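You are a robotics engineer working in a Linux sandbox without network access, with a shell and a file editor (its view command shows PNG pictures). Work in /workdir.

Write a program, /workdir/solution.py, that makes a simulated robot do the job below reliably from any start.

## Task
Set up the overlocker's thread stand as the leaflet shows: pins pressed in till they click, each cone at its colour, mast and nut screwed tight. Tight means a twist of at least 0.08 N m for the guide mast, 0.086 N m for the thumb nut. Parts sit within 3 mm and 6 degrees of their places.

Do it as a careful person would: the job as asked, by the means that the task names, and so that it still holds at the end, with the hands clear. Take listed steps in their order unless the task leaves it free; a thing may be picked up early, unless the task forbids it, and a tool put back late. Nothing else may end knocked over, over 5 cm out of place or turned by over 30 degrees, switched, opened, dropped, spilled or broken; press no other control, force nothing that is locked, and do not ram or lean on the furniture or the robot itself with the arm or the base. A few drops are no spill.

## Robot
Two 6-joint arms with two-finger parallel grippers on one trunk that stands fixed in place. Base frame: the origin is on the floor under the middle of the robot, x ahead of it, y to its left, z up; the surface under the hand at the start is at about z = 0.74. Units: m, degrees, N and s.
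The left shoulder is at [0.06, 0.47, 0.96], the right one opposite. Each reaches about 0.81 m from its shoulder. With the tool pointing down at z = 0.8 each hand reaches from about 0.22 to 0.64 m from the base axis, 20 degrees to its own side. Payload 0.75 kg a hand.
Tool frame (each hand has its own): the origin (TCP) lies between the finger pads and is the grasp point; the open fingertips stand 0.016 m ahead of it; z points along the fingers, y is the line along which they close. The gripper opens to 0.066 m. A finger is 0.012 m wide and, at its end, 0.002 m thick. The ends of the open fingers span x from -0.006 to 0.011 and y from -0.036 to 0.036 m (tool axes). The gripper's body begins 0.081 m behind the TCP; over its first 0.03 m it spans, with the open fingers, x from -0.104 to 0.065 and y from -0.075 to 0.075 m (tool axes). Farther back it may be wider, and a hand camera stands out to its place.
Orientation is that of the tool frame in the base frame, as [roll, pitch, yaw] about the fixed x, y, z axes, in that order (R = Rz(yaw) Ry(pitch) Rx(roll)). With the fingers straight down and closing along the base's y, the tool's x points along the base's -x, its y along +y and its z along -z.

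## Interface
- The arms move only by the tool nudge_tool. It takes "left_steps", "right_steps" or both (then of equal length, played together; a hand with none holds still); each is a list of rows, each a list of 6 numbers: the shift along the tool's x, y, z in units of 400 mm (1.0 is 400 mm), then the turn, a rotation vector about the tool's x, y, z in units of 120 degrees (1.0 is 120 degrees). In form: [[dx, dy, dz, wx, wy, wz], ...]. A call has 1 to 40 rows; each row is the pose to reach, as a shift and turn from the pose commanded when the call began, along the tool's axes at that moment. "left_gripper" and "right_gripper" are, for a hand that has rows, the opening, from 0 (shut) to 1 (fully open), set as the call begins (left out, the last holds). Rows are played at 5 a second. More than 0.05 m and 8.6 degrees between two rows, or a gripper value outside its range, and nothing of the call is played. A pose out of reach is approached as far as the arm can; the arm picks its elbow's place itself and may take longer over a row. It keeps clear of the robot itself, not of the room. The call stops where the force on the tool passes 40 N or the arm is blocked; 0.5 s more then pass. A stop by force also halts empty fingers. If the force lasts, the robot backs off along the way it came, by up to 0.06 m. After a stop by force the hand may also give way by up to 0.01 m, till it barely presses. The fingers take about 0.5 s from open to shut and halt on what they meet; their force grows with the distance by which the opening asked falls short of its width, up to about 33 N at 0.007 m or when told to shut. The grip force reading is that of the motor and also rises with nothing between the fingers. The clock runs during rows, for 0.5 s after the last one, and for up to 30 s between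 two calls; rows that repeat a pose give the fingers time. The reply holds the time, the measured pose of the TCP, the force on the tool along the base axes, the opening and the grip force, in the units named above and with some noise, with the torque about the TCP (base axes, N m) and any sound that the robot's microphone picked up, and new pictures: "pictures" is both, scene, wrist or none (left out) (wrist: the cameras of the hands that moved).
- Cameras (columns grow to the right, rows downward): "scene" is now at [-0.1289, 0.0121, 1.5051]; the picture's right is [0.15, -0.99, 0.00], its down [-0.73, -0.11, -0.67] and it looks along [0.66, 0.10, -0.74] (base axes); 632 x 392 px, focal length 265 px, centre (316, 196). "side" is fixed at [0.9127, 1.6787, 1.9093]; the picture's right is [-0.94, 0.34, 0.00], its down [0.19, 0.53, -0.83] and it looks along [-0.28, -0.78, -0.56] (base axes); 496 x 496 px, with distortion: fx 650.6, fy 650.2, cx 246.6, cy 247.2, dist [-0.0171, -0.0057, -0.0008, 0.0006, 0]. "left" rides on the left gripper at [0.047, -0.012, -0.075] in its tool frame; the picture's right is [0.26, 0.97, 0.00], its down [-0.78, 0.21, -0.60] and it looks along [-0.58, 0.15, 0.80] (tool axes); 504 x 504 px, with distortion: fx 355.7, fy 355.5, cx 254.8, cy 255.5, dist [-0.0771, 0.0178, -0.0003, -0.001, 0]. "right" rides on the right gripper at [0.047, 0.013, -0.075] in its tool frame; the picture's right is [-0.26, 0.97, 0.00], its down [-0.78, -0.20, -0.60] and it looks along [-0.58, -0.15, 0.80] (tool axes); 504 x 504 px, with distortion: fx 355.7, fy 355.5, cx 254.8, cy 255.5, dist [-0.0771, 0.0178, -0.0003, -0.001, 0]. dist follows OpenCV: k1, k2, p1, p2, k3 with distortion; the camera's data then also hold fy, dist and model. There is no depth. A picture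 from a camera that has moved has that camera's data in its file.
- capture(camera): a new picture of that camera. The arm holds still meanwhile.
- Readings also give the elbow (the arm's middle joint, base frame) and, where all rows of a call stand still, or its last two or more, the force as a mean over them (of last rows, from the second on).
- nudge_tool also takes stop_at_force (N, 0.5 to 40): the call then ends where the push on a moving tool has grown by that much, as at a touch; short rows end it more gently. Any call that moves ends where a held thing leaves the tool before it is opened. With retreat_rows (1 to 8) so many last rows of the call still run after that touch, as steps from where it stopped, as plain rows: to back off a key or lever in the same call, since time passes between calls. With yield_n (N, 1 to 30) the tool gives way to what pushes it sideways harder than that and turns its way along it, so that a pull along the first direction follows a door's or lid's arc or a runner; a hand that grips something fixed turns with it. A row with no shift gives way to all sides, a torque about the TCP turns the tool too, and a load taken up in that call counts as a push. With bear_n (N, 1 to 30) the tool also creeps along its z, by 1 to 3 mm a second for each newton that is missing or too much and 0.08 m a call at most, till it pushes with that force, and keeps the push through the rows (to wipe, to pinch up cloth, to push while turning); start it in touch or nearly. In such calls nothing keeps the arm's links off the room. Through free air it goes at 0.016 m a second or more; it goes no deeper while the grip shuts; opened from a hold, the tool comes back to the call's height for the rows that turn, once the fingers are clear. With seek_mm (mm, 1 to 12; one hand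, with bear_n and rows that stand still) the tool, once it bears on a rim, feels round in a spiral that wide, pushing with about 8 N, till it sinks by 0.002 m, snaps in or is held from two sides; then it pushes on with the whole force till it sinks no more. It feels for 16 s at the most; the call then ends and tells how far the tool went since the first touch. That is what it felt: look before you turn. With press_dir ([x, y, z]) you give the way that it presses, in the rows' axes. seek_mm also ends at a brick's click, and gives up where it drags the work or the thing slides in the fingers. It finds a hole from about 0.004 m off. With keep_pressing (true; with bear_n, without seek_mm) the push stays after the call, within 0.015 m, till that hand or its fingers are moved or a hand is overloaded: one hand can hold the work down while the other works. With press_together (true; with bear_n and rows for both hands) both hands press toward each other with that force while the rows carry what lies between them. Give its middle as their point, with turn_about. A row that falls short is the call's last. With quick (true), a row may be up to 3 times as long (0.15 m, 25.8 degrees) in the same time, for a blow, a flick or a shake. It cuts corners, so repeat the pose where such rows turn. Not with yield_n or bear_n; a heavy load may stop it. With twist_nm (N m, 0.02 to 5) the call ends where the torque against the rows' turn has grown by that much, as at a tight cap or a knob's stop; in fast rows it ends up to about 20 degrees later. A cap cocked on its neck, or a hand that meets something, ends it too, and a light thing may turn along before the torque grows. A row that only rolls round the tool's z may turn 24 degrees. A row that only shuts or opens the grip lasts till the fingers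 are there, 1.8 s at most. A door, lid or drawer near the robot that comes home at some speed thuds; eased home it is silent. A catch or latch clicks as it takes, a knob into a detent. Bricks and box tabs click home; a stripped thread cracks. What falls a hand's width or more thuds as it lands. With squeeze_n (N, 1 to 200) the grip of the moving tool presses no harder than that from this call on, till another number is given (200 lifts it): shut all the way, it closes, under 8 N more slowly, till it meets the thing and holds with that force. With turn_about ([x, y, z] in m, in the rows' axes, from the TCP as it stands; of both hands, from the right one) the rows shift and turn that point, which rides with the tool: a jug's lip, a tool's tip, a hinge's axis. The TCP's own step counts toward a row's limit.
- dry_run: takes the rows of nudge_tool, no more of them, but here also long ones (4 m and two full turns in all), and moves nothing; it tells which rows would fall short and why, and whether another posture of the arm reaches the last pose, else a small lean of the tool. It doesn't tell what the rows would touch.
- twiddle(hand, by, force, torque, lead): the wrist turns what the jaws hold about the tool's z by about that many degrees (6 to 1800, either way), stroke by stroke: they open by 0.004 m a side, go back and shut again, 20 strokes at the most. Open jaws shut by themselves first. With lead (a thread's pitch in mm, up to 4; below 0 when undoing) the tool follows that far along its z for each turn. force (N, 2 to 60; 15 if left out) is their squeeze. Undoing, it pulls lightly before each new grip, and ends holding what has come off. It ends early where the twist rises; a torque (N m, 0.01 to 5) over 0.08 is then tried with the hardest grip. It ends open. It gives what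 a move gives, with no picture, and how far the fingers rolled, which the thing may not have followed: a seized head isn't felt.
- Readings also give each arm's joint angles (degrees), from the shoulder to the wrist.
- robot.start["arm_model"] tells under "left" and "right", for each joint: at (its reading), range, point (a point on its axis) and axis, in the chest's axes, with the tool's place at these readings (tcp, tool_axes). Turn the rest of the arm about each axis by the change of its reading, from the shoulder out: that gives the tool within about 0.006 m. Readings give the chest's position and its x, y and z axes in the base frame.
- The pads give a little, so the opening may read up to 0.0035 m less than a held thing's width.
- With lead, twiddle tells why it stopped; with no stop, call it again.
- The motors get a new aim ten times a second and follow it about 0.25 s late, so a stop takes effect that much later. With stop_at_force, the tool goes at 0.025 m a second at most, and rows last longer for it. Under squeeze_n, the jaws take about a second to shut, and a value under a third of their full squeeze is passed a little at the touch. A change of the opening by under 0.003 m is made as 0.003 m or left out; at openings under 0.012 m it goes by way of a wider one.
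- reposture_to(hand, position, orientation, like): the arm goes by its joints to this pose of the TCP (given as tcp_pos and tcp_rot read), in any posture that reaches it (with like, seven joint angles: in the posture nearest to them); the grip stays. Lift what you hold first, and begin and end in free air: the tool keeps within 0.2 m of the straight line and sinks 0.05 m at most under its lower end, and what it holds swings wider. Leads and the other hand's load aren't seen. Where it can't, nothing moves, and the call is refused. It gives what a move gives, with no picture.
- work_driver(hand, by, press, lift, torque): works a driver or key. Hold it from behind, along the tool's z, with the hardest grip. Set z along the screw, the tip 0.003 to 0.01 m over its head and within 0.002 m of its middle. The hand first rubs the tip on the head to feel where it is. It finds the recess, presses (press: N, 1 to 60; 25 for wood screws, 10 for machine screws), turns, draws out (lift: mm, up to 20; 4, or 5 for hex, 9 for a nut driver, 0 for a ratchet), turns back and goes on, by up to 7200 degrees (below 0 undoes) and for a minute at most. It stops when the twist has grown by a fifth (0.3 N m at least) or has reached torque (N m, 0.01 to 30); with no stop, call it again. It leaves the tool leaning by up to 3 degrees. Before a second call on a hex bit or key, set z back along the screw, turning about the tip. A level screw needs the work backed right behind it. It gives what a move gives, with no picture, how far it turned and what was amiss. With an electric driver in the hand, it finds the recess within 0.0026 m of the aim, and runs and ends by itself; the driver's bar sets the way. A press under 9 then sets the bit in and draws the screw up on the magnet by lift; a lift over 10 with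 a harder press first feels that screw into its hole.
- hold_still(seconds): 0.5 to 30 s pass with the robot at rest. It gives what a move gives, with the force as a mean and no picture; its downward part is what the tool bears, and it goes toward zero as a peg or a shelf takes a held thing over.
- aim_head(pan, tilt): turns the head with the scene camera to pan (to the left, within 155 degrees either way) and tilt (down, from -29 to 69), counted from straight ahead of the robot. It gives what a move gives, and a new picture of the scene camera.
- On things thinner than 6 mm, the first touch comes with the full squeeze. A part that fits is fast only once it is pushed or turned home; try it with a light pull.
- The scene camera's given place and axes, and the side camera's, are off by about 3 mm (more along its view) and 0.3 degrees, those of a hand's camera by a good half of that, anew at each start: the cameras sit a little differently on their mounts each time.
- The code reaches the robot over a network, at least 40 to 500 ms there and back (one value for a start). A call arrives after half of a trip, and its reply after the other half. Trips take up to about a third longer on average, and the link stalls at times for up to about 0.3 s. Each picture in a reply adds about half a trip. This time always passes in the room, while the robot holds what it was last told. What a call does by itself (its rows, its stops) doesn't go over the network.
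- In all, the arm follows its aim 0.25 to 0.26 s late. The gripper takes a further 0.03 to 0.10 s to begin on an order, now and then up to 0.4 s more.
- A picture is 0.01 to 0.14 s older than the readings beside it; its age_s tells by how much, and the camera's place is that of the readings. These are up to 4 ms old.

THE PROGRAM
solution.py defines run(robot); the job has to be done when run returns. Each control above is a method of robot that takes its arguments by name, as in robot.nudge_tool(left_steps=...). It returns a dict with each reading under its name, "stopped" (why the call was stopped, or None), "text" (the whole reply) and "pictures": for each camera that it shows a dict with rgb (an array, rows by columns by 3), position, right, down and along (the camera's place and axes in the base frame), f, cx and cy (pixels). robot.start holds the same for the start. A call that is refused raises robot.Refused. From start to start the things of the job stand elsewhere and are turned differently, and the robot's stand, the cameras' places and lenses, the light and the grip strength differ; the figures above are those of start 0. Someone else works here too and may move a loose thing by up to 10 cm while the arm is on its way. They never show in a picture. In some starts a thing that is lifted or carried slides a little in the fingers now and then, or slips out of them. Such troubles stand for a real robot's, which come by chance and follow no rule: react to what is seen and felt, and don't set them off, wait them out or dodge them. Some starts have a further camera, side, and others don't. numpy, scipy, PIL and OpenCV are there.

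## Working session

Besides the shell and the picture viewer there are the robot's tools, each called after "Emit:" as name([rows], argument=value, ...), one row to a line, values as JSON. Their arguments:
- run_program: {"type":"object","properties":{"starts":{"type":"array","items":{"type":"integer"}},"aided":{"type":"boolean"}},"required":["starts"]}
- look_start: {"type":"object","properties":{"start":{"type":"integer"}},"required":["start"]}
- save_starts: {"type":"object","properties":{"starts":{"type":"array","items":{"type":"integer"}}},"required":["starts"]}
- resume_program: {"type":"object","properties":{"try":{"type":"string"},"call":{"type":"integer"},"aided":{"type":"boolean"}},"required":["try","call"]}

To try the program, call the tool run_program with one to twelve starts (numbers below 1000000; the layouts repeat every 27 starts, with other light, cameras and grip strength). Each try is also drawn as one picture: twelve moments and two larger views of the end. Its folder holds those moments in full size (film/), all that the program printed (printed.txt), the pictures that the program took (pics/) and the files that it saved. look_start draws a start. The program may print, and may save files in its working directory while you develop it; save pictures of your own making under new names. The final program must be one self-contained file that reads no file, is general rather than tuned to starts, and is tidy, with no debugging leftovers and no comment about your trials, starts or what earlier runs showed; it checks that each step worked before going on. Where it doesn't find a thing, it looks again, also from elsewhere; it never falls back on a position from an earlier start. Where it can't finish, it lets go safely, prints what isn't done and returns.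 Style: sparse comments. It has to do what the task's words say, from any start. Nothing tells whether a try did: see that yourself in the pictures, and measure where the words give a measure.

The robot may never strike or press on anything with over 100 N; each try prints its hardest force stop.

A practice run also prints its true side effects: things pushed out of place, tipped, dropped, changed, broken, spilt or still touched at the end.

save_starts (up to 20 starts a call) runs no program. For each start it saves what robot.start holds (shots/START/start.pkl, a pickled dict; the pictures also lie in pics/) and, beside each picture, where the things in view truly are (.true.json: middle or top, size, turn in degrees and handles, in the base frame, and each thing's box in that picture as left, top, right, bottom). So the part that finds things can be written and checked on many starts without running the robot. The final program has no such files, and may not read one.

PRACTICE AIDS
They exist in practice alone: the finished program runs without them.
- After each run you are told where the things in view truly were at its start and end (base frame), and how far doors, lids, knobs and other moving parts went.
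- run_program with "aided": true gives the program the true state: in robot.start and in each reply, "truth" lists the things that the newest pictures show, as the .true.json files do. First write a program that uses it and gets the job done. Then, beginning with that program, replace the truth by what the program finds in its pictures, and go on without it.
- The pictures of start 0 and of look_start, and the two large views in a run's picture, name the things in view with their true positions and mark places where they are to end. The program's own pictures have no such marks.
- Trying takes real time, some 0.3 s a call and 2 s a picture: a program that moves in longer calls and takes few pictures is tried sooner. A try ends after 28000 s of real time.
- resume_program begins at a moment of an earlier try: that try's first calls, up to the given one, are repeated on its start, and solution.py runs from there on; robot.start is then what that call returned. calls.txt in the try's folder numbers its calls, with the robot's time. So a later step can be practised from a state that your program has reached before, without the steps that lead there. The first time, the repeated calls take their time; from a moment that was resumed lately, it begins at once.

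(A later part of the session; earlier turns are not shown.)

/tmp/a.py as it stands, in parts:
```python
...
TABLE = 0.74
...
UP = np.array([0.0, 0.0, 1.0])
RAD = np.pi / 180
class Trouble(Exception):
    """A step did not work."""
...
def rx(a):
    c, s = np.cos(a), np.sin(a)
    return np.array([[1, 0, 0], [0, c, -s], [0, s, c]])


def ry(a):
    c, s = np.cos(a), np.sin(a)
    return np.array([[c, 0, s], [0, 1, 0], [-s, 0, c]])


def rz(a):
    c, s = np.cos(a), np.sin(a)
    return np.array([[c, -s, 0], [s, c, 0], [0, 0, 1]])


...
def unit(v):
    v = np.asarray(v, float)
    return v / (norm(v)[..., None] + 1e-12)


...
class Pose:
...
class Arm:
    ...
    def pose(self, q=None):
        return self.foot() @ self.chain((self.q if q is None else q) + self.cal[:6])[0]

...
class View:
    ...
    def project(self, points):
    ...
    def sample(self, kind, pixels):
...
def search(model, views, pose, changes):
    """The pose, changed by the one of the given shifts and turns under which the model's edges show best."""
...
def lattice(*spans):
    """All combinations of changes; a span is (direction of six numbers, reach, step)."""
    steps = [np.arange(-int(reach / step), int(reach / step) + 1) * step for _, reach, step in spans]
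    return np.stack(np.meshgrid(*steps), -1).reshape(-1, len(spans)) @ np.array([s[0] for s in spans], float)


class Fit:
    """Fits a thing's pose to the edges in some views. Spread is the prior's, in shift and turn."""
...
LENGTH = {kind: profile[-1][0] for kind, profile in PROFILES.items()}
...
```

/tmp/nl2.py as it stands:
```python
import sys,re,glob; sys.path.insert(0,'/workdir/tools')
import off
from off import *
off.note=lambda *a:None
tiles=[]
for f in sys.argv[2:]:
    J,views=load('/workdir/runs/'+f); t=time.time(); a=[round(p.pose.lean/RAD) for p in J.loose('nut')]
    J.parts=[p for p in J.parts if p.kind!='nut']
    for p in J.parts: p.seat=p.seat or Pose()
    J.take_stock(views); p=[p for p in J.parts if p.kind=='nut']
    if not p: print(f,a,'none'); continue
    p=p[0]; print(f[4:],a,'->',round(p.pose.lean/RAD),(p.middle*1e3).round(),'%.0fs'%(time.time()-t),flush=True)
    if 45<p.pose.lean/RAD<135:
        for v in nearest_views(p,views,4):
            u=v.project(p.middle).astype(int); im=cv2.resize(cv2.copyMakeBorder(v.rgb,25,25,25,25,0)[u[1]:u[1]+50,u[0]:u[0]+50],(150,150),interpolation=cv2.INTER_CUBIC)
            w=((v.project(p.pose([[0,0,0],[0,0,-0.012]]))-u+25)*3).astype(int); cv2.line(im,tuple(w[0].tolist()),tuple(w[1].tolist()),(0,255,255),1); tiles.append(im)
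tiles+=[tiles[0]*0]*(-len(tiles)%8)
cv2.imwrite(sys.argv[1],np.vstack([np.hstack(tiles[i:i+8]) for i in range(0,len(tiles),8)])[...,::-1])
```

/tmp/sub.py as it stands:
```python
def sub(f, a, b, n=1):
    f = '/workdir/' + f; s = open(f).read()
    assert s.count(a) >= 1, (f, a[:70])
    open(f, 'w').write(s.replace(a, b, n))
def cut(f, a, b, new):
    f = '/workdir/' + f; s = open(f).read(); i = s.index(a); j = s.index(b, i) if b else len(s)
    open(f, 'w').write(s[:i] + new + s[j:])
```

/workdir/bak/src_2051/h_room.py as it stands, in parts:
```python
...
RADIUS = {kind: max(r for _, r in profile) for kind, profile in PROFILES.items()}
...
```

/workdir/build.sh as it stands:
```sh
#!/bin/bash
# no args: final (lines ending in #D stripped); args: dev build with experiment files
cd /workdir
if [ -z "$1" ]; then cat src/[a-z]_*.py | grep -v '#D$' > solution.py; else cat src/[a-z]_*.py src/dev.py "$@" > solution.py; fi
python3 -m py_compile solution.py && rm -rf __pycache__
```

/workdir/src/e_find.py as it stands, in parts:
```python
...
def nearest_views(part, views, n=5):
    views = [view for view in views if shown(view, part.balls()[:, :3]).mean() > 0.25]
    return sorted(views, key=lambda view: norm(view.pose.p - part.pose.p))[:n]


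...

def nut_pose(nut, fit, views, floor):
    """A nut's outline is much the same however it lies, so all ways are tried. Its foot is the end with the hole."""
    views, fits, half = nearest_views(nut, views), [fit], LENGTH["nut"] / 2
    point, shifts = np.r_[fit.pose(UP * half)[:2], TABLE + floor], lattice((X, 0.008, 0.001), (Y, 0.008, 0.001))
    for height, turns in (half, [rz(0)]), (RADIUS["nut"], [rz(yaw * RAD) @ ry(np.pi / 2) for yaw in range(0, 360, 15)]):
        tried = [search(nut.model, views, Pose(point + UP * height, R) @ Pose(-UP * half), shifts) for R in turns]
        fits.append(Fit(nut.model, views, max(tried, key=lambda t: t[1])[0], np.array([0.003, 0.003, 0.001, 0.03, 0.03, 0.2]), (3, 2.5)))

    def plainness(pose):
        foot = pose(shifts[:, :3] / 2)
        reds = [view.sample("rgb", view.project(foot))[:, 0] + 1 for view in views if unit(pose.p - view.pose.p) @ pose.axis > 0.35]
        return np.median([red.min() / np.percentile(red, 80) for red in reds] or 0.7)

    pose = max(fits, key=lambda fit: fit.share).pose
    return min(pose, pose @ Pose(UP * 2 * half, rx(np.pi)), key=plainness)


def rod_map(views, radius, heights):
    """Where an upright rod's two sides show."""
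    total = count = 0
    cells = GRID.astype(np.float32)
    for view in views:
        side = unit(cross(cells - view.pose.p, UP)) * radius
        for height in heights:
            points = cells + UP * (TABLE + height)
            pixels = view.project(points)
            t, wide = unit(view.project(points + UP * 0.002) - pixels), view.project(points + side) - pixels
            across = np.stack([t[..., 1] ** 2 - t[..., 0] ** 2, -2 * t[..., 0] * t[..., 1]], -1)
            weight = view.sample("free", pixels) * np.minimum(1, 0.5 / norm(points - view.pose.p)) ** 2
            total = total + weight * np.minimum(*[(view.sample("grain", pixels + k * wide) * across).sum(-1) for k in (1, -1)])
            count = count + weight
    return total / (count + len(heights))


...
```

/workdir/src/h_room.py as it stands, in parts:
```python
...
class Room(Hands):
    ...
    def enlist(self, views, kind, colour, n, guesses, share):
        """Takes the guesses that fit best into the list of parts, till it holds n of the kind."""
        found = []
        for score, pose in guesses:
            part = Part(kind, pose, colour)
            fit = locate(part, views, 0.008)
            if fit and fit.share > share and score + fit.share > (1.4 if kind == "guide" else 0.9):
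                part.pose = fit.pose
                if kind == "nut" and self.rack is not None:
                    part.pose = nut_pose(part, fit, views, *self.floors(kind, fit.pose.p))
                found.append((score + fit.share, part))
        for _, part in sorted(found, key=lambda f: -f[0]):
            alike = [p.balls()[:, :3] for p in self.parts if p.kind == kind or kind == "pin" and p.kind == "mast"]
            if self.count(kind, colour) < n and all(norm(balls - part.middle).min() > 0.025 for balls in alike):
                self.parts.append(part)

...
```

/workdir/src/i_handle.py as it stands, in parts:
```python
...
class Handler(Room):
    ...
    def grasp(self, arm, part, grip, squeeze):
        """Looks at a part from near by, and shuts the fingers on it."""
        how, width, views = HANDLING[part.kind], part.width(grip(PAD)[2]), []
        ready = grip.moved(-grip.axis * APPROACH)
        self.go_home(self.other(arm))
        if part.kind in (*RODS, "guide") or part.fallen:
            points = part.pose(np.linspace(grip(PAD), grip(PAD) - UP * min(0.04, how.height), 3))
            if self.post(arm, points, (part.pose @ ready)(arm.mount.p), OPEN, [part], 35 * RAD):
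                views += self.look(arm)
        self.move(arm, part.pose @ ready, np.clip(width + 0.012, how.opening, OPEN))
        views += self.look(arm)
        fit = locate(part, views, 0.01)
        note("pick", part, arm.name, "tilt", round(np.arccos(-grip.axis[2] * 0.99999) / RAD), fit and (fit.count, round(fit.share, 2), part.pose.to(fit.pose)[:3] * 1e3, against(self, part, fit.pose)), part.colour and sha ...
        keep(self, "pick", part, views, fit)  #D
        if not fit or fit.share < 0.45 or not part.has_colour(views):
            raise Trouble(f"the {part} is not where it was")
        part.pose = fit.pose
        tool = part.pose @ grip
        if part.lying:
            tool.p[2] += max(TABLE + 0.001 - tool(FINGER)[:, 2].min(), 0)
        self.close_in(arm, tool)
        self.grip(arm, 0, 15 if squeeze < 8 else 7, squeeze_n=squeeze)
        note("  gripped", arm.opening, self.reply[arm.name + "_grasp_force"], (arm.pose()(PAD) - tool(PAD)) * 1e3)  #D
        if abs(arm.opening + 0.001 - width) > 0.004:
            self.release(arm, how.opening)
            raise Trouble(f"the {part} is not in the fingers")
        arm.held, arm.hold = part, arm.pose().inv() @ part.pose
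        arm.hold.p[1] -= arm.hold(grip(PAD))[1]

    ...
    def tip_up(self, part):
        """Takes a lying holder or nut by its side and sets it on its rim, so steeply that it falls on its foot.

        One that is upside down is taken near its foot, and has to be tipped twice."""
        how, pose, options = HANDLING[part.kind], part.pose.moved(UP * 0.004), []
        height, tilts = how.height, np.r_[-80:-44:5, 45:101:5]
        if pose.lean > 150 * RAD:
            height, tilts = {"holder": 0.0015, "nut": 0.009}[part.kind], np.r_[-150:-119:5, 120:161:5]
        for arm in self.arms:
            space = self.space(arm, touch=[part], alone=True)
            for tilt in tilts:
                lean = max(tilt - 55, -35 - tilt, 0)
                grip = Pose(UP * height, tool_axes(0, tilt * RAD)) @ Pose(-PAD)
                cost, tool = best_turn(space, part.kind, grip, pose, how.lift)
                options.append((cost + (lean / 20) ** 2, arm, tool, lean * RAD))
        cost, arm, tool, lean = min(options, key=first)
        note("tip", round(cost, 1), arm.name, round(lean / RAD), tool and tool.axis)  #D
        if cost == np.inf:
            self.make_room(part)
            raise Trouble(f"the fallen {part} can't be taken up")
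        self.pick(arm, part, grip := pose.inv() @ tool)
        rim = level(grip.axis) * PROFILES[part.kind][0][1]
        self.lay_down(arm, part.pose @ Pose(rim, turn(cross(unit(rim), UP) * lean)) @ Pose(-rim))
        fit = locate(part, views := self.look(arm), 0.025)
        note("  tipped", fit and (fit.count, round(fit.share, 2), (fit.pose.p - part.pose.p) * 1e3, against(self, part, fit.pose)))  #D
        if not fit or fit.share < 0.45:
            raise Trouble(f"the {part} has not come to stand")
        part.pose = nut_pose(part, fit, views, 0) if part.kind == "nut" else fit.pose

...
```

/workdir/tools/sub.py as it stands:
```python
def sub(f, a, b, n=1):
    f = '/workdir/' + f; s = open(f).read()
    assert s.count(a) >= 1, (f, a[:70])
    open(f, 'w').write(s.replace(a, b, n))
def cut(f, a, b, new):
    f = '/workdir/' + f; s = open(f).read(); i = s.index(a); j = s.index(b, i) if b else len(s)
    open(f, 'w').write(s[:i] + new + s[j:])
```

```bash
cd /workdir && python3 - <<'E'
import sys; sys.path.insert(0,'tools')
from sub import *
f='src/e_find.py'
cut(f,'def nut_pose','def rod_map','''def nut_pose(nut, pose, views, floor):
    """A nut's outline is much the same however it lies, so all ways are tried. Its foot is the end with the hole."""
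    views, poses, half = nearest_views(nut, views), [pose], LENGTH["nut"] / 2
    point, shifts = np.r_[pose(UP * half)[:2], TABLE + floor], lattice((X, 0.008, 0.001), (Y, 0.008, 0.001))
    for height, turns in (half, [rz(0)]), (RADIUS["nut"], [rz(yaw * RAD) @ ry(np.pi / 2) for yaw in range(0, 360, 15)]):
        tried = [search(nut.model, views, Pose(point + UP * height, R) @ Pose(-UP * half), shifts) for R in turns]
        poses.append(max(tried, key=lambda t: t[1])[0])
    poses += [pose @ Pose(UP * 2 * half, rx(np.pi)) for pose in poses]

    def merit(fit):
        foot, facing = fit.pose(shifts[:, :3] / 2), [v for v in views if unit(fit.pose.p - v.pose.p) @ fit.pose.axis > 0.35]
        reds = [view.sample("rgb", view.project(foot))[:, 0] + 1 for view in facing]
        return fit.share - 0.4 * np.median([red.min() / np.percentile(red, 80) for red in reds] or 0.8)

    spread = np.array([0.003, 0.003, 0.001, 0.03, 0.03, 0.2])
    return max((Fit(nut.model, views, pose, spread, (3, 2.5)) for pose in poses), key=merit).pose


''')
sub('src/h_room.py',"nut_pose(part, fit, views, *self","nut_pose(part, fit.pose, views, *self")
sub('src/i_handle.py',"nut_pose(part, fit, views, 0)","nut_pose(part, fit.pose, views, 0)")
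E
sed -i "s/round(p.pose.lean\/RAD),(p.middle\*1e3).round()/round(p.pose.lean\/RAD),p.pose.axis.round(1)/" /tmp/nl2.py
export OMP_NUM_THREADS=1 OPENBLAS_NUM_THREADS=1; python3 /tmp/nl2.py /workdir/v/nl.png $(cd runs; ls 077_start*/round*.pkl; ls 076_start97/round{397,750,858,905}.pkl 076_start92/round932.pkl 076_start96/round{645,914,1126,1146}.pkl 076_start93/round{302,977,1148,1534}.pkl 071_start8[45679]/round*.pkl 076_start9[1458]/round*.pkl 05[468]_start*/round*.pkl) | awk '{print $2,$3,$4, ($4>30&&$4<150)? $5 $6 $7 $8:""}' | sort | uniq -c
```

```text
     82 [0] -> 0 
     10 [0] -> 1 
      2 [0] -> 179 
      4 [0] -> 180 
      1 [0] -> 90 [-0.31.-0.]
      1 [15] -> 89 [0.9-0.40.
      1 [179] -> 179 
      2 [180] -> 179 
      1 [28] -> 90 [0.9-0.40.
      1 [8] -> 91 [-0.80.5-0.]
     31 [] none  
```

```bash
cd /workdir && python3 - <<'E'
import sys; sys.path.insert(0,'tools')
from sub import *
f='src/i_handle.py'
sub(f,'''        if not fit or fit.share < 0.45:
            raise Trouble(f"the {part} has not come to stand")
        part.pose = nut_pose(part, fit.pose, views, 0) if part.kind == "nut" else fit.pose''','''        if not fit or fit.share < 0.45 or part.kind == "nut" and nut_pose(part, fit.pose, views, 0).lean > 9 * RAD:
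            raise Trouble(f"the {part} has not come to stand")
        part.pose = fit.pose''')
sub('tools/j8.py',"    if part.lying:","    if part.lying and part.pose.lean < 2.5:")
E
cp -r src bak/src_078; ./build.sh tools/j8.py
```

```text
(no output)
```

Emit:
run_program(starts=[0,9,3,16], aided=true)

```text
start 0: the program ran to its end; ended at 561 s after 216 calls; force stops 0; side effects: none; picture: runs/078_start0/film.png
truly, at the start (base frame, m): stand base middle [0.416, 0.091, 0.756], turned -89.0 degrees; cone holder middle [0.255, 0.361, 0.757], turned 75.0 degrees; overlock cone middle [0.638, -0.231, 0.792], turned 67.0 degrees; cone holder middle [0.59, 0.125, 0.757], turned -62.0 degrees; overlock cone middle [0.37, -0.193, 0.792], turned -140.0 degrees; cone holder middle [0.271, 0.171, 0.757], turned -123.0 degrees; overlock cone middle [0.393, -0.352, 0.792], turned 162.0 degrees; cone holder middle [0.264, -0.054, 0.757], turned 76.0 degrees; overlock cone middle [0.516, -0.202, 0.792], turned 60.0 degrees; thread guide middle [0.368, 0.443, 0.753], turned -85.0 degrees; spool pin middle [0.52, 0.47, 0.791], turned -62.0 degrees; spool pin middle [0.539, 0.435, 0.791], turned -62.0 degrees; spool pin middle [0.557, 0.399, 0.791], turned -62.0 degrees; spool pin middle [0.576, 0.364, 0.791], turned -62.0 degrees; guide mast middle [0.598, 0.322, 0.858], turned -62.0 degrees; thumb nut middle [0.274, -0.198, 0.75], turned 167.0 degrees
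truly, at the end (base frame, m): stand base middle [0.416, 0.091, 0.756], turned -89.0 degrees; cone holder middle [0.255, 0.361, 0.757], turned 75.0 degrees; overlock cone middle [0.638, -0.231, 0.792], turned 67.0 degrees; cone holder middle [0.59, 0.125, 0.757], turned -62.0 degrees; overlock cone middle [0.37, -0.193, 0.792], turned -140.0 degrees; cone holder middle [0.271, 0.171, 0.757], turned -123.0 degrees; overlock cone middle [0.393, -0.352, 0.792], turned 162.0 degrees; cone holder middle [0.264, -0.054, 0.757], turned 76.0 degrees; overlock cone middle [0.516, -0.202, 0.792], turned 60.0 degrees; thread guide middle [0.368, 0.443, 0.753], turned -85.0 degrees; spool pin middle [0.52, 0.47, 0.791], turned -62.0 degrees; spool pin middle [0.539, 0.435, 0.791], turned -62.0 degrees; spool pin middle [0.557, 0.399, 0.791], turned -62.0 degrees; spool pin middle [0.576, 0.364, 0.791], turned -62.0 degrees; guide mast middle [0.598, 0.322, 0.858], turned -62.0 degrees; thumb nut middle [0.48, -0.287, 0.75], turned -133.0 degrees

start 9: the program ran to its end; ended at 461 s after 182 calls; force stops 0; side effects: none; picture: runs/078_start9/film.png
truly, at the start (base frame, m): stand base middle [0.542, 0.031, 0.756], turned -83.0 degrees; cone holder middle [0.347, 0.198, 0.757], turned -145.0 degrees; overlock cone middle [0.697, -0.258, 0.792], turned 100.0 degrees; cone holder middle [0.344, 0.0, 0.757], turned -110.0 degrees; overlock cone middle [0.47, -0.213, 0.792], turned -68.0 degrees; cone holder middle [0.386, -0.101, 0.757], turned 59.0 degrees; overlock cone middle [0.399, -0.37, 0.792], turned -133.0 degrees; cone holder middle [0.363, -0.232, 0.757], turned 156.0 degrees; overlock cone middle [0.588, -0.269, 0.792], turned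 -177.0 degrees; thread guide middle [0.323, 0.386, 0.746], turned 98.0 degrees; spool pin middle [0.654, 0.437, 0.791], turned -102.0 degrees; spool pin middle [0.646, 0.398, 0.791], turned -102.0 degrees; spool pin middle [0.637, 0.358, 0.791], turned -102.0 degrees; spool pin middle [0.629, 0.319, 0.791], turned -102.0 degrees; guide mast middle [0.619, 0.272, 0.858], turned -102.0 degrees; thumb nut middle [0.306, -0.111, 0.75], turned -54.0 degrees
truly, at the end (base frame, m): stand base middle [0.542, 0.031, 0.756], turned -83.0 degrees; cone holder middle [0.347, 0.198, 0.757], turned -145.0 degrees; overlock cone middle [0.697, -0.258, 0.792], turned 100.0 degrees; cone holder middle [0.344, 0.0, 0.757], turned -110.0 degrees; overlock cone middle [0.47, -0.213, 0.792], turned -68.0 degrees; cone holder middle [0.386, -0.101, 0.757], turned 59.0 degrees; overlock cone middle [0.399, -0.37, 0.792], turned -133.0 degrees; cone holder middle [0.363, -0.232, 0.757], turned 156.0 degrees; overlock cone middle [0.588, -0.269, 0.792], turned -177.0 degrees; thread guide middle [0.323, 0.386, 0.746], turned 98.0 degrees; spool pin middle [0.654, 0.437, 0.791], turned -102.0 degrees; spool pin middle [0.646, 0.398, 0.791], turned -102.0 degrees; spool pin middle [0.637, 0.358, 0.791], turned -102.0 degrees; spool pin middle [0.629, 0.319, 0.791], turned -102.0 degrees; guide mast middle [0.619, 0.272, 0.858], turned -102.0 degrees; thumb nut middle [0.308, -0.348, 0.75], turned 153.0 degrees

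start 3: the program ran to its end; ended at 489 s after 190 calls; force stops 0; side effects: none; picture: runs/078_start3/film.png
truly, at the start (base frame, m): stand base middle [0.539, -0.063, 0.756], turned 9.0 degrees; cone holder middle [0.326, 0.114, 0.757], turned -89.0 degrees; overlock cone middle [0.59, -0.354, 0.792], turned 111.0 degrees; cone holder middle [0.324, -0.019, 0.757], turned -161.0 degrees; overlock cone middle [0.448, -0.266, 0.792], turned 163.0 degrees; cone holder middle [0.329, -0.158, 0.757], turned 95.0 degrees; overlock cone middle [0.441, -0.416, 0.792], turned -177.0 degrees; cone holder middle [0.325, -0.258, 0.757], turned -11.0 degrees; overlock cone middle [0.59, -0.253, 0.792], turned -53.0 degrees; thread guide middle [0.463, 0.215, 0.76], turned -68.0 degrees; spool pin middle [0.61, 0.282, 0.791], turned -85.0 degrees; spool pin middle [0.613, 0.242, 0.791], turned -85.0 degrees; spool pin middle [0.617, 0.203, 0.791], turned -85.0 degrees; spool pin middle [0.62, 0.163, 0.791], turned -85.0 degrees; guide mast middle [0.625, 0.115, 0.858], turned -85.0 degrees; thumb nut middle [0.349, -0.462, 0.75], turned -126.0 degrees
truly, at the end (base frame, m): stand base middle [0.539, -0.063, 0.756], turned 9.0 degrees; cone holder middle [0.326, 0.114, 0.757], turned -89.0 degrees; overlock cone middle [0.59, -0.354, 0.792], turned 111.0 degrees; cone holder middle [0.324, -0.019, 0.757], turned -161.0 degrees; overlock cone middle [0.448, -0.266, 0.792], turned 163.0 degrees; cone holder middle [0.329, -0.158, 0.757], turned 95.0 degrees; overlock cone middle [0.441, -0.416, 0.792], turned -177.0 degrees; cone holder middle [0.325, -0.258, 0.757], turned -11.0 degrees; overlock cone middle [0.59, -0.253, 0.792], turned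 -53.0 degrees; thread guide middle [0.463, 0.215, 0.76], turned -68.0 degrees; spool pin middle [0.61, 0.282, 0.791], turned -85.0 degrees; spool pin middle [0.613, 0.242, 0.791], turned -85.0 degrees; spool pin middle [0.617, 0.203, 0.791], turned -85.0 degrees; spool pin middle [0.62, 0.163, 0.791], turned -85.0 degrees; guide mast middle [0.625, 0.115, 0.858], turned -85.0 degrees; thumb nut middle [0.36, -0.488, 0.75], turned 138.0 degrees

start 16: the program ran to its end; ended at 70 s after 21 calls; force stops 0; side effects: none; picture: runs/078_start16/film.png
truly, at the start (base frame, m): stand base middle [0.427, 0.038, 0.756], turned -96.0 degrees; cone holder middle [0.593, 0.111, 0.757], turned -45.0 degrees; overlock cone middle [0.597, -0.191, 0.792], turned -49.0 degrees; cone holder middle [0.275, -0.005, 0.757], turned -39.0 degrees; overlock cone middle [0.309, -0.191, 0.792], turned -124.0 degrees; cone holder middle [0.564, 0.006, 0.757], turned 163.0 degrees; overlock cone middle [0.434, -0.395, 0.792], turned 122.0 degrees; cone holder middle [0.304, -0.292, 0.757], turned 106.0 degrees; overlock cone middle [0.442, -0.186, 0.792], turned 84.0 degrees; thread guide middle [0.347, 0.4, 0.752], turned -118.0 degrees; spool pin middle [0.537, 0.41, 0.791], turned -78.0 degrees; spool pin middle [0.546, 0.371, 0.791], turned -78.0 degrees; spool pin middle [0.554, 0.332, 0.791], turned -78.0 degrees; spool pin middle [0.562, 0.293, 0.791], turned -78.0 degrees; guide mast middle [0.572, 0.246, 0.858], turned -78.0 degrees; thumb nut middle [0.431, -0.312, 0.75], turned -133.0 degrees
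truly, at the end (base frame, m): stand base middle [0.427, 0.038, 0.756], turned -96.0 degrees; cone holder middle [0.593, 0.111, 0.757], turned -45.0 degrees; overlock cone middle [0.597, -0.191, 0.792], turned -49.0 degrees; cone holder middle [0.275, -0.005, 0.757], turned -39.0 degrees; overlock cone middle [0.309, -0.191, 0.792], turned -124.0 degrees; cone holder middle [0.564, 0.006, 0.757], turned 163.0 degrees; overlock cone middle [0.434, -0.395, 0.792], turned 122.0 degrees; cone holder middle [0.304, -0.292, 0.757], turned 106.0 degrees; overlock cone middle [0.442, -0.186, 0.792], turned 84.0 degrees; thread guide middle [0.347, 0.4, 0.752], turned -118.0 degrees; spool pin middle [0.537, 0.41, 0.791], turned -78.0 degrees; spool pin middle [0.546, 0.371, 0.791], turned -78.0 degrees; spool pin middle [0.554, 0.332, 0.791], turned -78.0 degrees; spool pin middle [0.562, 0.293, 0.791], turned -78.0 degrees; guide mast middle [0.572, 0.246, 0.858], turned -78.0 degrees; thumb nut middle [0.431, -0.312, 0.75], turned -133.0 degrees
EXC
```

```bash
cd /workdir; for s in 0 9 3 16; do echo "== $s"; grep -E "^(FLIP|TROUBLE|tip|  tipped|END|GIVE|DONE|[A-Za-z]*Error|.*Trouble:)" runs/078_start$s/out.txt | sed "s/np.float64//g" | cut -c1-130; done; tail -6 runs/078_start16/out.txt | cut -c1-150
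```

```text
== 0
FLIP1 9.187734078677483
FLIP lying [([0.284, -0.163, 0.755], 90)] 90.21852548675453
FLIP2 7.485148682152243
FLIPPED [([0.463, -0.295, 0.75], 180)] 179.38808836288868
tip 18.6 right 85 [-0.5   0.39 -0.77]
  tipped (20, (0.29), array([-18.62,  25.49,   0.04]), 'T:6.7,-9.8,z5.0,tilt90/0.0')
TROUBLE stand the nut up : the nut has not come to stand @ tip_up 147
tip 10.8 right 45 [ 0.27 -0.03 -0.96]
  tipped (41, (0.65), array([ 4.23, -3.78, -0.54]), 'T:1.6,-0.0,z0.5,tilt0/0.0')
TROUBLE stand the nut up : the nut has not come to stand @ tip_up 192
END [([0.48, -0.287, 0.75], 0)] 0.2734718363279555
== 9
FLIP1 13.358636749085134
FLIP lying [([0.299, -0.129, 0.754], 90)] 90.65320943274116
FLIP2 2.2712907221633873
FLIPPED [([0.307, -0.153, 0.75], 180)] 179.64894354008598
tip 19.2 right 85 [ 0.2  -0.62 -0.76]
  tipped (22, (0.32), array([  6.1 , -23.26,  -0.07]), 'T:-1.7,3.8,z4.1,tilt90/0.0')
TROUBLE stand the nut up : the nut has not come to stand @ tip_up 134
tip 1.0 right 15 [-0.3   0.27 -0.92]
  tipped (44, (0.65), array([ 1.48, -2.31,  0.11]), 'T:-3.2,-0.2,z-0.1,tilt0/0.0')
END [([0.308, -0.348, 0.75], 0)] 0.01649331744587653
== 3
FLIP1 6.087619851792795
FLIP lying [([0.366, -0.482, 0.755], 90)] 89.51656451766618
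FLIP2 5.100144731532028
FLIPPED [([0.361, -0.476, 0.75], 180)] 179.36877663577127
tip 18.8 right 85 [-0.32  0.55 -0.77]
  tipped (25, (0.37), array([-25.2 ,  24.93,  -0.03]), 'T:1.6,-9.2,z4.0,tilt90/0.0')
TROUBLE stand the nut up : the nut has not come to stand @ tip_up 132
tip 2.9 right 0 [ 0.3  -0.5  -0.81]
  tipped (37, (0.55), array([ 0.02, -1.12,  0.16]), 'T:-2.3,1.0,z-0.2,tilt0/0.0')
END [([0.36, -0.488, 0.75], 0)] 0.007720895822528803
== 16
FLIP1 inf
TypeError: 'NoneType' object is not callable
    ~~~~~~~~~~^^^^^^^^^^^^^^^^^^^^^^^^^^^^^^
  File "solution.py", line 1679, in grasp
    how, width, views = HANDLING[part.kind], part.width(grip(PAD)[2]), []
                                                        ~~~~^^^^^
TypeError: 'NoneType' object is not callable
```

```bash
cd /workdir && ./build.sh && python3 tools/unused.py && grep -n "#D\|note(\|keep(\|dump(\|truth\|open(\|pickle" solution.py | head; grep -n "^ *# \|  # " solution.py | cut -c1-170; head -20 solution.py; cp solution.py bak/final_079.py; md5sum solution.py; rm -f runs/07[678]_*/k*.pkl
```

```text
unused run
attrs never read set()
locals base_rim {'eye'}
locals base_model {'eye'}
longest line 137 lines >140: 0
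13:# A point of the upper front edge of the robot's platform, which runs along y.
23:# ---------------------------------------------------------------- geometry
125:# ---------------------------------------------------------------- arms
135:# Corners of a finger, with y counted from its tip; then the hand's body as boxes.
142:# Each joint's sag, its lag after a move and its dead band: a fixed part, and a part per metre of the hand's lever.
146:# Within its dead band a joint still creeps toward its command, with this time constant.
148:# Calibration of an arm: joint offsets, then shift and turn of the camera, then of the arm's foot.
348:# ---------------------------------------------------------------- pictures
568:# ---------------------------------------------------------------- the parts, each with its origin under its middle
618:# The round parts: height and radius along the side, and the rims that show.
655:# Until the nut clamps it, the guide hangs on the mast with its bar a little down.
743:# ---------------------------------------------------------------- finding
981:# ---------------------------------------------------------------- planning
1134:# For each kind: height of the grip, opening before, squeeze, best tilt, lift off its place and way down to its seat.
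1173:# ---------------------------------------------------------------- moving
1275:# ---------------------------------------------------------------- knowing the table
1626:# ---------------------------------------------------------------- picking and placing
2028:# ---------------------------------------------------------------- the job
2030:# Height of the grip, width there, opening, squeeze and twist for screwing.
2032:# After so many turns a part should be tight, so the fingers may be slipping and grip harder.
2034:# How much the guide's droop lessens while the nut comes down on it by one turn.
2036:# How far the guide is set ahead, since the tightening nut takes it along.
2164:                # At a stop the hand springs back and takes the part along; a short plain turn makes up for it.
"""Sets up an overlocker's thread stand in the leaflet's order, with two arms and their hand cameras."""
from collections import Counter, namedtuple
from copy import copy
from functools import partial
from itertools import product

import cv2
import numpy as np
from scipy.spatial import ConvexHull
from scipy.spatial.transform import Rotation

TABLE = 0.74
# A point of the upper front edge of the robot's platform, which runs along y.
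PLATFORM = np.array([0.18, 0.0, 0.836])
UP = np.array([0.0, 0.0, 1.0])
RAD = np.pi / 180


class Trouble(Exception):
    """A step did not work."""
5e3475ba94204926c26bc6bf6a67aa2e  solution.py
```

Emit:
run_program(starts=[116,117,118,119,120,121,122,123])

```text
start 116: the program ran to its end; ended at 2540 s after 1127 calls; force stops 0; side effects: none; picture: runs/079_start116/film.png
truly, at the start (base frame, m): stand base middle [0.466, -0.127, 0.756], turned -91.0 degrees; cone holder middle [0.32, -0.276, 0.757], turned -33.0 degrees; overlock cone middle [0.664, -0.454, 0.792], turned -147.0 degrees; cone holder middle [0.336, -0.108, 0.757], turned -7.0 degrees; overlock cone middle [0.414, -0.373, 0.792], turned -174.0 degrees; cone holder middle [0.624, -0.09, 0.757], turned 25.0 degrees; overlock cone middle [0.457, -0.528, 0.792], turned 124.0 degrees; cone holder middle [0.621, -0.26, 0.757], turned 147.0 degrees; overlock cone middle [0.546, -0.405, 0.792], turned -118.0 degrees; thread guide middle [0.452, 0.268, 0.752], turned -76.0 degrees; spool pin middle [0.623, 0.291, 0.791], turned -90.0 degrees; spool pin middle [0.623, 0.251, 0.791], turned -90.0 degrees; spool pin middle [0.623, 0.211, 0.791], turned -90.0 degrees; spool pin middle [0.624, 0.171, 0.791], turned -90.0 degrees; guide mast middle [0.624, 0.123, 0.858], turned -90.0 degrees; thumb nut middle [0.339, -0.404, 0.75], turned -140.0 degrees
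truly, at the end (base frame, m): stand base middle [0.401, 0.076, 0.756], turned -43.0 degrees; cone holder middle [0.416, 0.04, 0.775], turned 175.0 degrees; overlock cone middle [0.312, 0.138, 0.814], turned -106.0 degrees; cone holder middle [0.363, 0.089, 0.775], turned 141.0 degrees; overlock cone middle [0.364, 0.089, 0.814], turned 131.0 degrees; cone holder middle [0.469, -0.009, 0.775], turned 79.0 degrees; overlock cone middle [0.416, 0.04, 0.814], turned 82.0 degrees; cone holder middle [0.311, 0.138, 0.775], turned -148.0 degrees; overlock cone middle [0.47, -0.008, 0.814], turned -95.0 degrees; thread guide middle [0.411, 0.088, 0.964], turned -43.0 degrees; spool pin middle [0.311, 0.138, 0.789], turned -84.0 degrees; spool pin middle [0.416, 0.04, 0.789], turned -69.0 degrees; spool pin middle [0.469, -0.009, 0.789], turned -85.0 degrees; spool pin middle [0.364, 0.089, 0.789], turned -47.0 degrees; guide mast middle [0.429, 0.107, 0.87], turned -36.0 degrees; thumb nut middle [0.429, 0.107, 0.98], turned 110.0 degrees
Trying to put cone 4 of 4 in its place: the place of the blue cone is not where it was.

start 117: the program ran to its end; ended at 914 s after 302 calls; force stops 0; side effects: none; picture: runs/079_start117/film.png
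truly, at the start (base frame, m): stand base middle [0.542, 0.031, 0.756], turned -83.0 degrees; cone holder middle [0.347, 0.198, 0.757], turned -145.0 degrees; overlock cone middle [0.697, -0.257, 0.792], turned 100.0 degrees; cone holder middle [0.344, 0.0, 0.757], turned -110.0 degrees; overlock cone middle [0.47, -0.213, 0.792], turned -68.0 degrees; cone holder middle [0.386, -0.101, 0.757], turned 59.0 degrees; overlock cone middle [0.4, -0.37, 0.792], turned -133.0 degrees; cone holder middle [0.363, -0.232, 0.757], turned 156.0 degrees; overlock cone middle [0.588, -0.268, 0.792], turned -177.0 degrees; thread guide middle [0.323, 0.386, 0.746], turned 98.0 degrees; spool pin middle [0.654, 0.437, 0.791], turned -102.0 degrees; spool pin middle [0.646, 0.398, 0.791], turned -102.0 degrees; spool pin middle [0.637, 0.359, 0.791], turned -102.0 degrees; spool pin middle [0.629, 0.319, 0.791], turned -102.0 degrees; guide mast middle [0.619, 0.273, 0.858], turned -102.0 degrees; thumb nut middle [0.306, -0.111, 0.75], turned -54.0 degrees
truly, at the end (base frame, m): stand base middle [0.596, -0.017, 0.756], turned -83.0 degrees; cone holder middle [0.56, 0.567, 0.757], turned -97.0 degrees; overlock cone middle [0.697, -0.257, 0.792], turned 100.0 degrees; cone holder middle [0.535, 0.47, 0.757], turned -37.0 degrees; overlock cone middle [0.47, -0.213, 0.792], turned -68.0 degrees; cone holder middle [0.367, -0.141, 0.757], turned 35.0 degrees; overlock cone middle [0.4, -0.37, 0.792], turned -133.0 degrees; cone holder middle [0.363, -0.232, 0.757], turned 156.0 degrees; overlock cone middle [0.588, -0.268, 0.792], turned -177.0 degrees; thread guide middle [0.323, 0.386, 0.746], turned 98.0 degrees; spool pin middle [0.654, 0.437, 0.791], turned -102.0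 degrees; spool pin middle [0.646, 0.398, 0.791], turned -102.0 degrees; spool pin middle [0.637, 0.359, 0.791], turned -102.0 degrees; spool pin middle [0.629, 0.319, 0.791], turned -102.0 degrees; guide mast middle [0.637, -0.012, 0.874], turned -49.0 degrees; thumb nut middle [0.306, -0.111, 0.75], turned -54.0 degrees
Trying to bring the base into reach: the base is not where it was.
Trying to screw the mast tight: a place is out of reach.
Trying to screw the mast tight: a place is out of reach.
Trying to screw the mast tight: a place is out of reach.
Trying to screw the mast tight: a place is out of reach.
Trying to screw the mast tight: a place is out of reach.
Trying to screw the mast tight: a place is out of reach.
Trying to screw the mast tight: a place is out of reach.
Trying to screw the mast tight: a place is out of reach.
Not done: screw the mast tight, and all that follows.

start 118: the program ran to its end; ended at 2358 s after 1029 calls; force stops 0; side effects: none; picture: runs/079_start118/film.png
truly, at the start (base frame, m): stand base middle [0.541, -0.009, 0.756], turned 68.0 degrees; cone holder middle [0.33, 0.243, 0.757], turned -134.0 degrees; overlock cone middle [0.687, -0.324, 0.792], turned 54.0 degrees; cone holder middle [0.371, 0.136, 0.757], turned 94.0 degrees; overlock cone middle [0.428, -0.237, 0.792], turned -50.0 degrees; cone holder middle [0.348, -0.002, 0.757], turned -115.0 degrees; overlock cone middle [0.512, -0.342, 0.792], turned -32.0 degrees; cone holder middle [0.354, -0.128, 0.757], turned 49.0 degrees; overlock cone middle [0.555, -0.24, 0.792], turned 149.0 degrees; thread guide middle [0.413, 0.485, 0.748], turned -43.0 degrees; spool pin middle [0.65, 0.449, 0.791], turned -109.0 degrees; spool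 pin middle [0.637, 0.411, 0.791], turned -109.0 degrees; spool pin middle [0.624, 0.373, 0.791], turned -109.0 degrees; spool pin middle [0.611, 0.336, 0.791], turned -109.0 degrees; guide mast middle [0.595, 0.29, 0.858], turned -109.0 degrees; thumb nut middle [0.342, -0.211, 0.75], turned -140.0 degrees
truly, at the end (base frame, m): stand base middle [0.434, 0.09, 0.756], turned 57.0 degrees; cone holder middle [0.428, 0.052, 0.775], turned 126.0 degrees; overlock cone middle [0.388, -0.008, 0.814], turned 100.0 degrees; cone holder middle [0.467, 0.112, 0.775], turned -112.0 degrees; overlock cone middle [0.428, 0.052, 0.814], turned 91.0 degrees; cone holder middle [0.389, -0.009, 0.775], turned -117.0 degrees; overlock cone middle [0.466, 0.113, 0.814], turned -49.0 degrees; cone holder middle [0.507, 0.172, 0.775], turned -27.0 degrees; overlock cone middle [0.508, 0.171, 0.814], turned -169.0 degrees; thread guide middle [0.421, 0.098, 0.964], turned 57.0 degrees; spool pin middle [0.388, -0.009, 0.789], turned -135.0 degrees; spool pin middle [0.507, 0.172, 0.789], turned -157.0 degrees; spool pin middle [0.467, 0.111, 0.789], turned 141.0 degrees; spool pin middle [0.428, 0.051, 0.789], turned -101.0 degrees; guide mast middle [0.399, 0.113, 0.87], turned -125.0 degrees; thumb nut middle [0.399, 0.113, 0.98], turned -108.0 degrees
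Trying to bring the base into reach: something is in the fingers' way.

start 119: the program ran to its end; ended at 2841 s after 1101 calls; force stops 0; side effects: none; picture: runs/079_start119/film.png
truly, at the start (base frame, m): stand base middle [0.487, -0.054, 0.756], turned -59.0 degrees; cone holder middle [0.282, 0.112, 0.757], turned 36.0 degrees; overlock cone middle [0.486, -0.335, 0.792], turned 128.0 degrees; cone holder middle [0.27, -0.013, 0.757], turned 134.0 degrees; overlock cone middle [0.4, -0.3, 0.792], turned -90.0 degrees; cone holder middle [0.305, -0.124, 0.757], turned -30.0 degrees; overlock cone middle [0.386, -0.476, 0.792], turned -64.0 degrees; cone holder middle [0.288, -0.228, 0.757], turned -60.0 degrees; overlock cone middle [0.616, -0.339, 0.792], turned -73.0 degrees; thread guide middle [0.275, 0.305, 0.746], turned -92.0 degrees; spool pin middle [0.576, 0.346, 0.791], turned -113.0 degrees; spool pin middle [0.561, 0.31, 0.791], turned -113.0 degrees; spool pin middle [0.545, 0.273, 0.791], turned -113.0 degrees; spool pin middle [0.529, 0.236, 0.791], turned -113.0 degrees; guide mast middle [0.51, 0.192, 0.858], turned -113.0 degrees; thumb nut middle [0.39, -0.382, 0.75], turned 155.0 degrees
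truly, at the end (base frame, m): stand base middle [0.376, 0.075, 0.756], turned -32.0 degrees; cone holder middle [0.399, 0.043, 0.775], turned 92.0 degrees; overlock cone middle [0.277, 0.117, 0.814], turned 13.0 degrees; cone holder middle [0.337, 0.08, 0.775], turned -54.0 degrees; overlock cone middle [0.338, 0.081, 0.814], turned 47.0 degrees; cone holder middle [0.276, 0.117, 0.775], turned -133.0 degrees; overlock cone middle [0.399, 0.043, 0.814], turned -155.0 degrees; cone holder middle [0.46, 0.005, 0.775], turned 77.0 degrees; overlock cone middle [0.46, 0.006, 0.814], turned 115.0 degrees; thread guide middle [0.384, 0.088, 0.964], turned -32.0 degrees; spool pin middle [0.46, 0.004, 0.789], turned -13.0 degrees; spool pin middle [0.337, 0.08, 0.789], turned -108.0 degrees; spool pin middle [0.398, 0.042, 0.789], turned -94.0 degrees; spool pin middle [0.275, 0.117, 0.789], turned -62.0 degrees; guide mast middle [0.398, 0.11, 0.87], turned -71.0 degrees; thumb nut middle [0.398, 0.11, 0.98], turned 63.0 degrees
Trying to bring the base into reach: the holder is not where it was.
Trying to put cone 4 of 4 in its place: the place of the blue cone is not where it was.

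start 120: the program ran to its end; ended at 2511 s after 1058 calls; force stops 0; side effects: none; picture: runs/079_start120/film.png
truly, at the start (base frame, m): stand base middle [0.457, 0.004, 0.756], turned -88.0 degrees; cone holder middle [0.597, -0.088, 0.757], turned 97.0 degrees; overlock cone middle [0.634, -0.341, 0.792], turned 76.0 degrees; cone holder middle [0.31, -0.025, 0.757], turned -128.0 degrees; overlock cone middle [0.434, -0.208, 0.792], turned -113.0 degrees; cone holder middle [0.339, -0.185, 0.757], turned -101.0 degrees; overlock cone middle [0.443, -0.367, 0.792], turned -41.0 degrees; cone holder middle [0.336, 0.169, 0.757], turned 98.0 degrees; overlock cone middle [0.581, -0.205, 0.792], turned 162.0 degrees; thread guide middle [0.394, 0.371, 0.75], turned 141.0 degrees; spool pin middle [0.635, 0.385, 0.791], turned -106.0 degrees; spool pin middle [0.624, 0.346, 0.791], turned -106.0 degrees; spool pin middle [0.613, 0.308, 0.791], turned -106.0 degrees; spool pin middle [0.602, 0.269, 0.791], turned -106.0 degrees; guide mast middle [0.589, 0.223, 0.858], turned -106.0 degrees; thumb nut middle [0.386, -0.282, 0.75], turned -45.0 degrees
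truly, at the end (base frame, m): stand base middle [0.365, 0.085, 0.756], turned -65.0 degrees; cone holder middle [0.396, -0.019, 0.775], turned -147.0 degrees; overlock cone middle [0.306, 0.178, 0.814], turned 46.0 degrees; cone holder middle [0.366, 0.046, 0.775], turned -98.0 degrees; overlock cone middle [0.335, 0.112, 0.814], turned 1.0 degrees; cone holder middle [0.306, 0.177, 0.775], turned -11.0 degrees; overlock cone middle [0.366, 0.046, 0.814], turned 111.0 degrees; cone holder middle [0.336, 0.111, 0.775], turned 178.0 degrees; overlock cone middle [0.396, -0.018, 0.814], turned -168.0 degrees; thread guide middle [0.379, 0.092, 0.964], turned -65.0 degrees; spool pin middle [0.306, 0.177, 0.789], turned 111.0 degrees; spool pin middle [0.366, 0.046, 0.789], turned -98.0 degrees; spool pin middle [0.396, -0.019, 0.789], turned -104.0 degrees; spool pin middle [0.336, 0.111, 0.789], turned -154.0 degrees; guide mast middle [0.403, 0.103, 0.87], turned -148.0 degrees; thumb nut middle [0.403, 0.103, 0.98], turned 116.0 degrees
Trying to bring the base into reach: the holder has slipped out of the fingers.
Trying to put pin 3 of 4 in its place: the pin has slipped out of the fingers.
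Trying to put guide 1 of 1 in its place: the guide has slipped out of the fingers.

start 121: the program ran to its end; ended at 2634 s after 997 calls; force stops 0; side effects: none; picture: runs/079_start121/film.png
truly, at the start (base frame, m): stand base middle [0.524, -0.017, 0.756], turned -158.0 degrees; cone holder middle [0.331, 0.265, 0.757], turned -47.0 degrees; overlock cone middle [0.729, -0.409, 0.792], turned 77.0 degrees; cone holder middle [0.304, 0.168, 0.757], turned 82.0 degrees; overlock cone middle [0.431, -0.199, 0.792], turned -82.0 degrees; cone holder middle [0.288, -0.022, 0.757], turned 10.0 degrees; overlock cone middle [0.532, -0.451, 0.792], turned 95.0 degrees; cone holder middle [0.394, -0.333, 0.757], turned -152.0 degrees; overlock cone middle [0.595, -0.248, 0.792], turned 12.0 degrees; thread guide middle [0.446, 0.252, 0.758], turned -96.0 degrees; spool pin middle [0.556, 0.323, 0.791], turned -90.0 degrees; spool pin middle [0.555, 0.283, 0.791], turned -90.0 degrees; spool pin middle [0.555, 0.243, 0.791], turned -90.0 degrees; spool pin middle [0.555, 0.203, 0.791], turned -90.0 degrees; guide mast middle [0.554, 0.155, 0.858], turned -90.0 degrees; thumb nut middle [0.316, -0.28, 0.75], turned 122.0 degrees
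truly, at the end (base frame, m): stand base middle [0.405, -0.035, 0.756], turned -178.0 degrees; cone holder middle [0.513, -0.015, 0.775], turned 136.0 degrees; overlock cone middle [0.513, -0.014, 0.814], turned 128.0 degrees; cone holder middle [0.44, -0.018, 0.775], turned -59.0 degrees; overlock cone middle [0.44, -0.018, 0.814], turned 116.0 degrees; cone holder middle [0.297, -0.023, 0.775], turned 1.0 degrees; overlock cone middle [0.368, -0.02, 0.814], turned 63.0 degrees; cone holder middle [0.368, -0.021, 0.775], turned 18.0 degrees; overlock cone middle [0.297, -0.023, 0.814], turned 53.0 degrees; thread guide middle [0.406, -0.051, 0.964], turned -177.0 degrees; spool pin middle [0.297, -0.023, 0.789], turned -148.0 degrees; spool pin middle [0.369, -0.021, 0.789], turned 167.0 degrees; spool pin middle [0.441, -0.018, 0.789], turned -118.0 degrees; spool pin middle [0.513, -0.015, 0.789], turned -135.0 degrees; guide mast middle [0.407, -0.077, 0.87], turned -121.0 degrees; thumb nut middle [0.407, -0.077, 0.98], turned 17.0 degrees
Trying to put cone 1 of 4 in its place: the green cone is not where it was.

start 122: the program ran to its end; ended at 2354 s after 997 calls; force stops 0; side effects: none; picture: runs/079_start122/film.png
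truly, at the start (base frame, m): stand base middle [0.502, 0.005, 0.756], turned -84.0 degrees; cone holder middle [0.325, 0.184, 0.757], turned 54.0 degrees; overlock cone middle [0.609, -0.455, 0.792], turned -59.0 degrees; cone holder middle [0.342, 0.336, 0.757], turned 156.0 degrees; overlock cone middle [0.36, -0.205, 0.792], turned -10.0 degrees; cone holder middle [0.326, 0.002, 0.757], turned 142.0 degrees; overlock cone middle [0.465, -0.363, 0.792], turned -58.0 degrees; cone holder middle [0.362, -0.115, 0.757], turned -171.0 degrees; overlock cone middle [0.632, -0.241, 0.792], turned -17.0 degrees; thread guide middle [0.466, 0.356, 0.758], turned -92.0 degrees; spool pin middle [0.592, 0.376, 0.791], turned -68.0 degrees; spool pin middle [0.607, 0.339, 0.791], turned -68.0 degrees; spool pin middle [0.622, 0.302, 0.791], turned -68.0 degrees; spool pin middle [0.638, 0.265, 0.791], turned -68.0 degrees; guide mast middle [0.656, 0.221, 0.858], turned -68.0 degrees; thumb nut middle [0.288, -0.186, 0.75], turned -70.0 degrees
truly, at the end (base frame, m): stand base middle [0.366, 0.063, 0.756], turned -54.0 degrees; cone holder middle [0.331, 0.083, 0.775], turned 158.0 degrees; overlock cone middle [0.289, 0.142, 0.814], turned 42.0 degrees; cone holder middle [0.289, 0.142, 0.775], turned 151.0 degrees; overlock cone middle [0.331, 0.083, 0.814], turned 103.0 degrees; cone holder middle [0.374, 0.025, 0.775], turned -143.0 degrees; overlock cone middle [0.374, 0.025, 0.814], turned -103.0 degrees; cone holder middle [0.416, -0.033, 0.775], turned -81.0 degrees; overlock cone middle [0.416, -0.033, 0.814], turned 27.0 degrees; thread guide middle [0.378, 0.073, 0.964], turned -56.0 degrees; spool pin middle [0.29, 0.142, 0.789], turned -140.0 degrees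; spool pin middle [0.416, -0.034, 0.789], turned -70.0 degrees; spool pin middle [0.374, 0.025, 0.789], turned -43.0 degrees; spool pin middle [0.332, 0.083, 0.789], turned -110.0 degrees; guide mast middle [0.4, 0.088, 0.87], turned -110.0 degrees; thumb nut middle [0.4, 0.088, 0.98], turned 57.0 degrees

start 123: the program ran to its end; ended at 2404 s after 1048 calls; force stops 0; side effects: none; picture: runs/079_start123/film.png
truly, at the start (base frame, m): stand base middle [0.444, -0.056, 0.756], turned -2.0 degrees; cone holder middle [0.48, 0.072, 0.757], turned -180.0 degrees; overlock cone middle [0.435, -0.489, 0.792], turned -122.0 degrees; cone holder middle [0.549, -0.177, 0.757], turned -172.0 degrees; overlock cone middle [0.224, -0.149, 0.792], turned 150.0 degrees; cone holder middle [0.27, 0.093, 0.757], turned -87.0 degrees; overlock cone middle [0.321, -0.306, 0.792], turned 101.0 degrees; cone holder middle [0.213, 0.003, 0.757], turned -156.0 degrees; overlock cone middle [0.367, -0.202, 0.792], turned 18.0 degrees; thread guide middle [0.228, 0.274, 0.75], turned 111.0 degrees; spool pin middle [0.454, 0.318, 0.791], turned -86.0 degrees; spool pin middle [0.457, 0.278, 0.791], turned -86.0 degrees; spool pin middle [0.459, 0.238, 0.791], turned -86.0 degrees; spool pin middle [0.462, 0.198, 0.791], turned -86.0 degrees; guide mast middle [0.465, 0.15, 0.858], turned -86.0 degrees; thumb nut middle [0.229, -0.31, 0.75], turned -97.0 degrees
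truly, at the end (base frame, m): stand base middle [0.381, 0.021, 0.756], turned 18.0 degrees; cone holder middle [0.489, 0.038, 0.775], turned 79.0 degrees; overlock cone middle [0.283, -0.027, 0.814], turned -68.0 degrees; cone holder middle [0.419, 0.017, 0.775], turned -128.0 degrees; overlock cone middle [0.351, -0.005, 0.814], turned 0.0 degrees; cone holder middle [0.351, -0.005, 0.775], turned -110.0 degrees; overlock cone middle [0.42, 0.017, 0.814], turned 33.0 degrees; cone holder middle [0.283, -0.027, 0.775], turned -43.0 degrees; overlock cone middle [0.49, 0.038, 0.814], turned -96.0 degrees; thread guide middle [0.376, 0.036, 0.964], turned 17.0 degrees; spool pin middle [0.42, 0.016, 0.789], turned -69.0 degrees; spool pin middle [0.283, -0.027, 0.789], turned -159.0 degrees; spool pin middle [0.489, 0.038, 0.789], turned 180.0 degrees; spool pin middle [0.351, -0.005, 0.789], turned -77.0 degrees; guide mast middle [0.368, 0.061, 0.87], turned -107.0 degrees; thumb nut middle [0.368, 0.061, 0.98], turned 174.0 degrees
```

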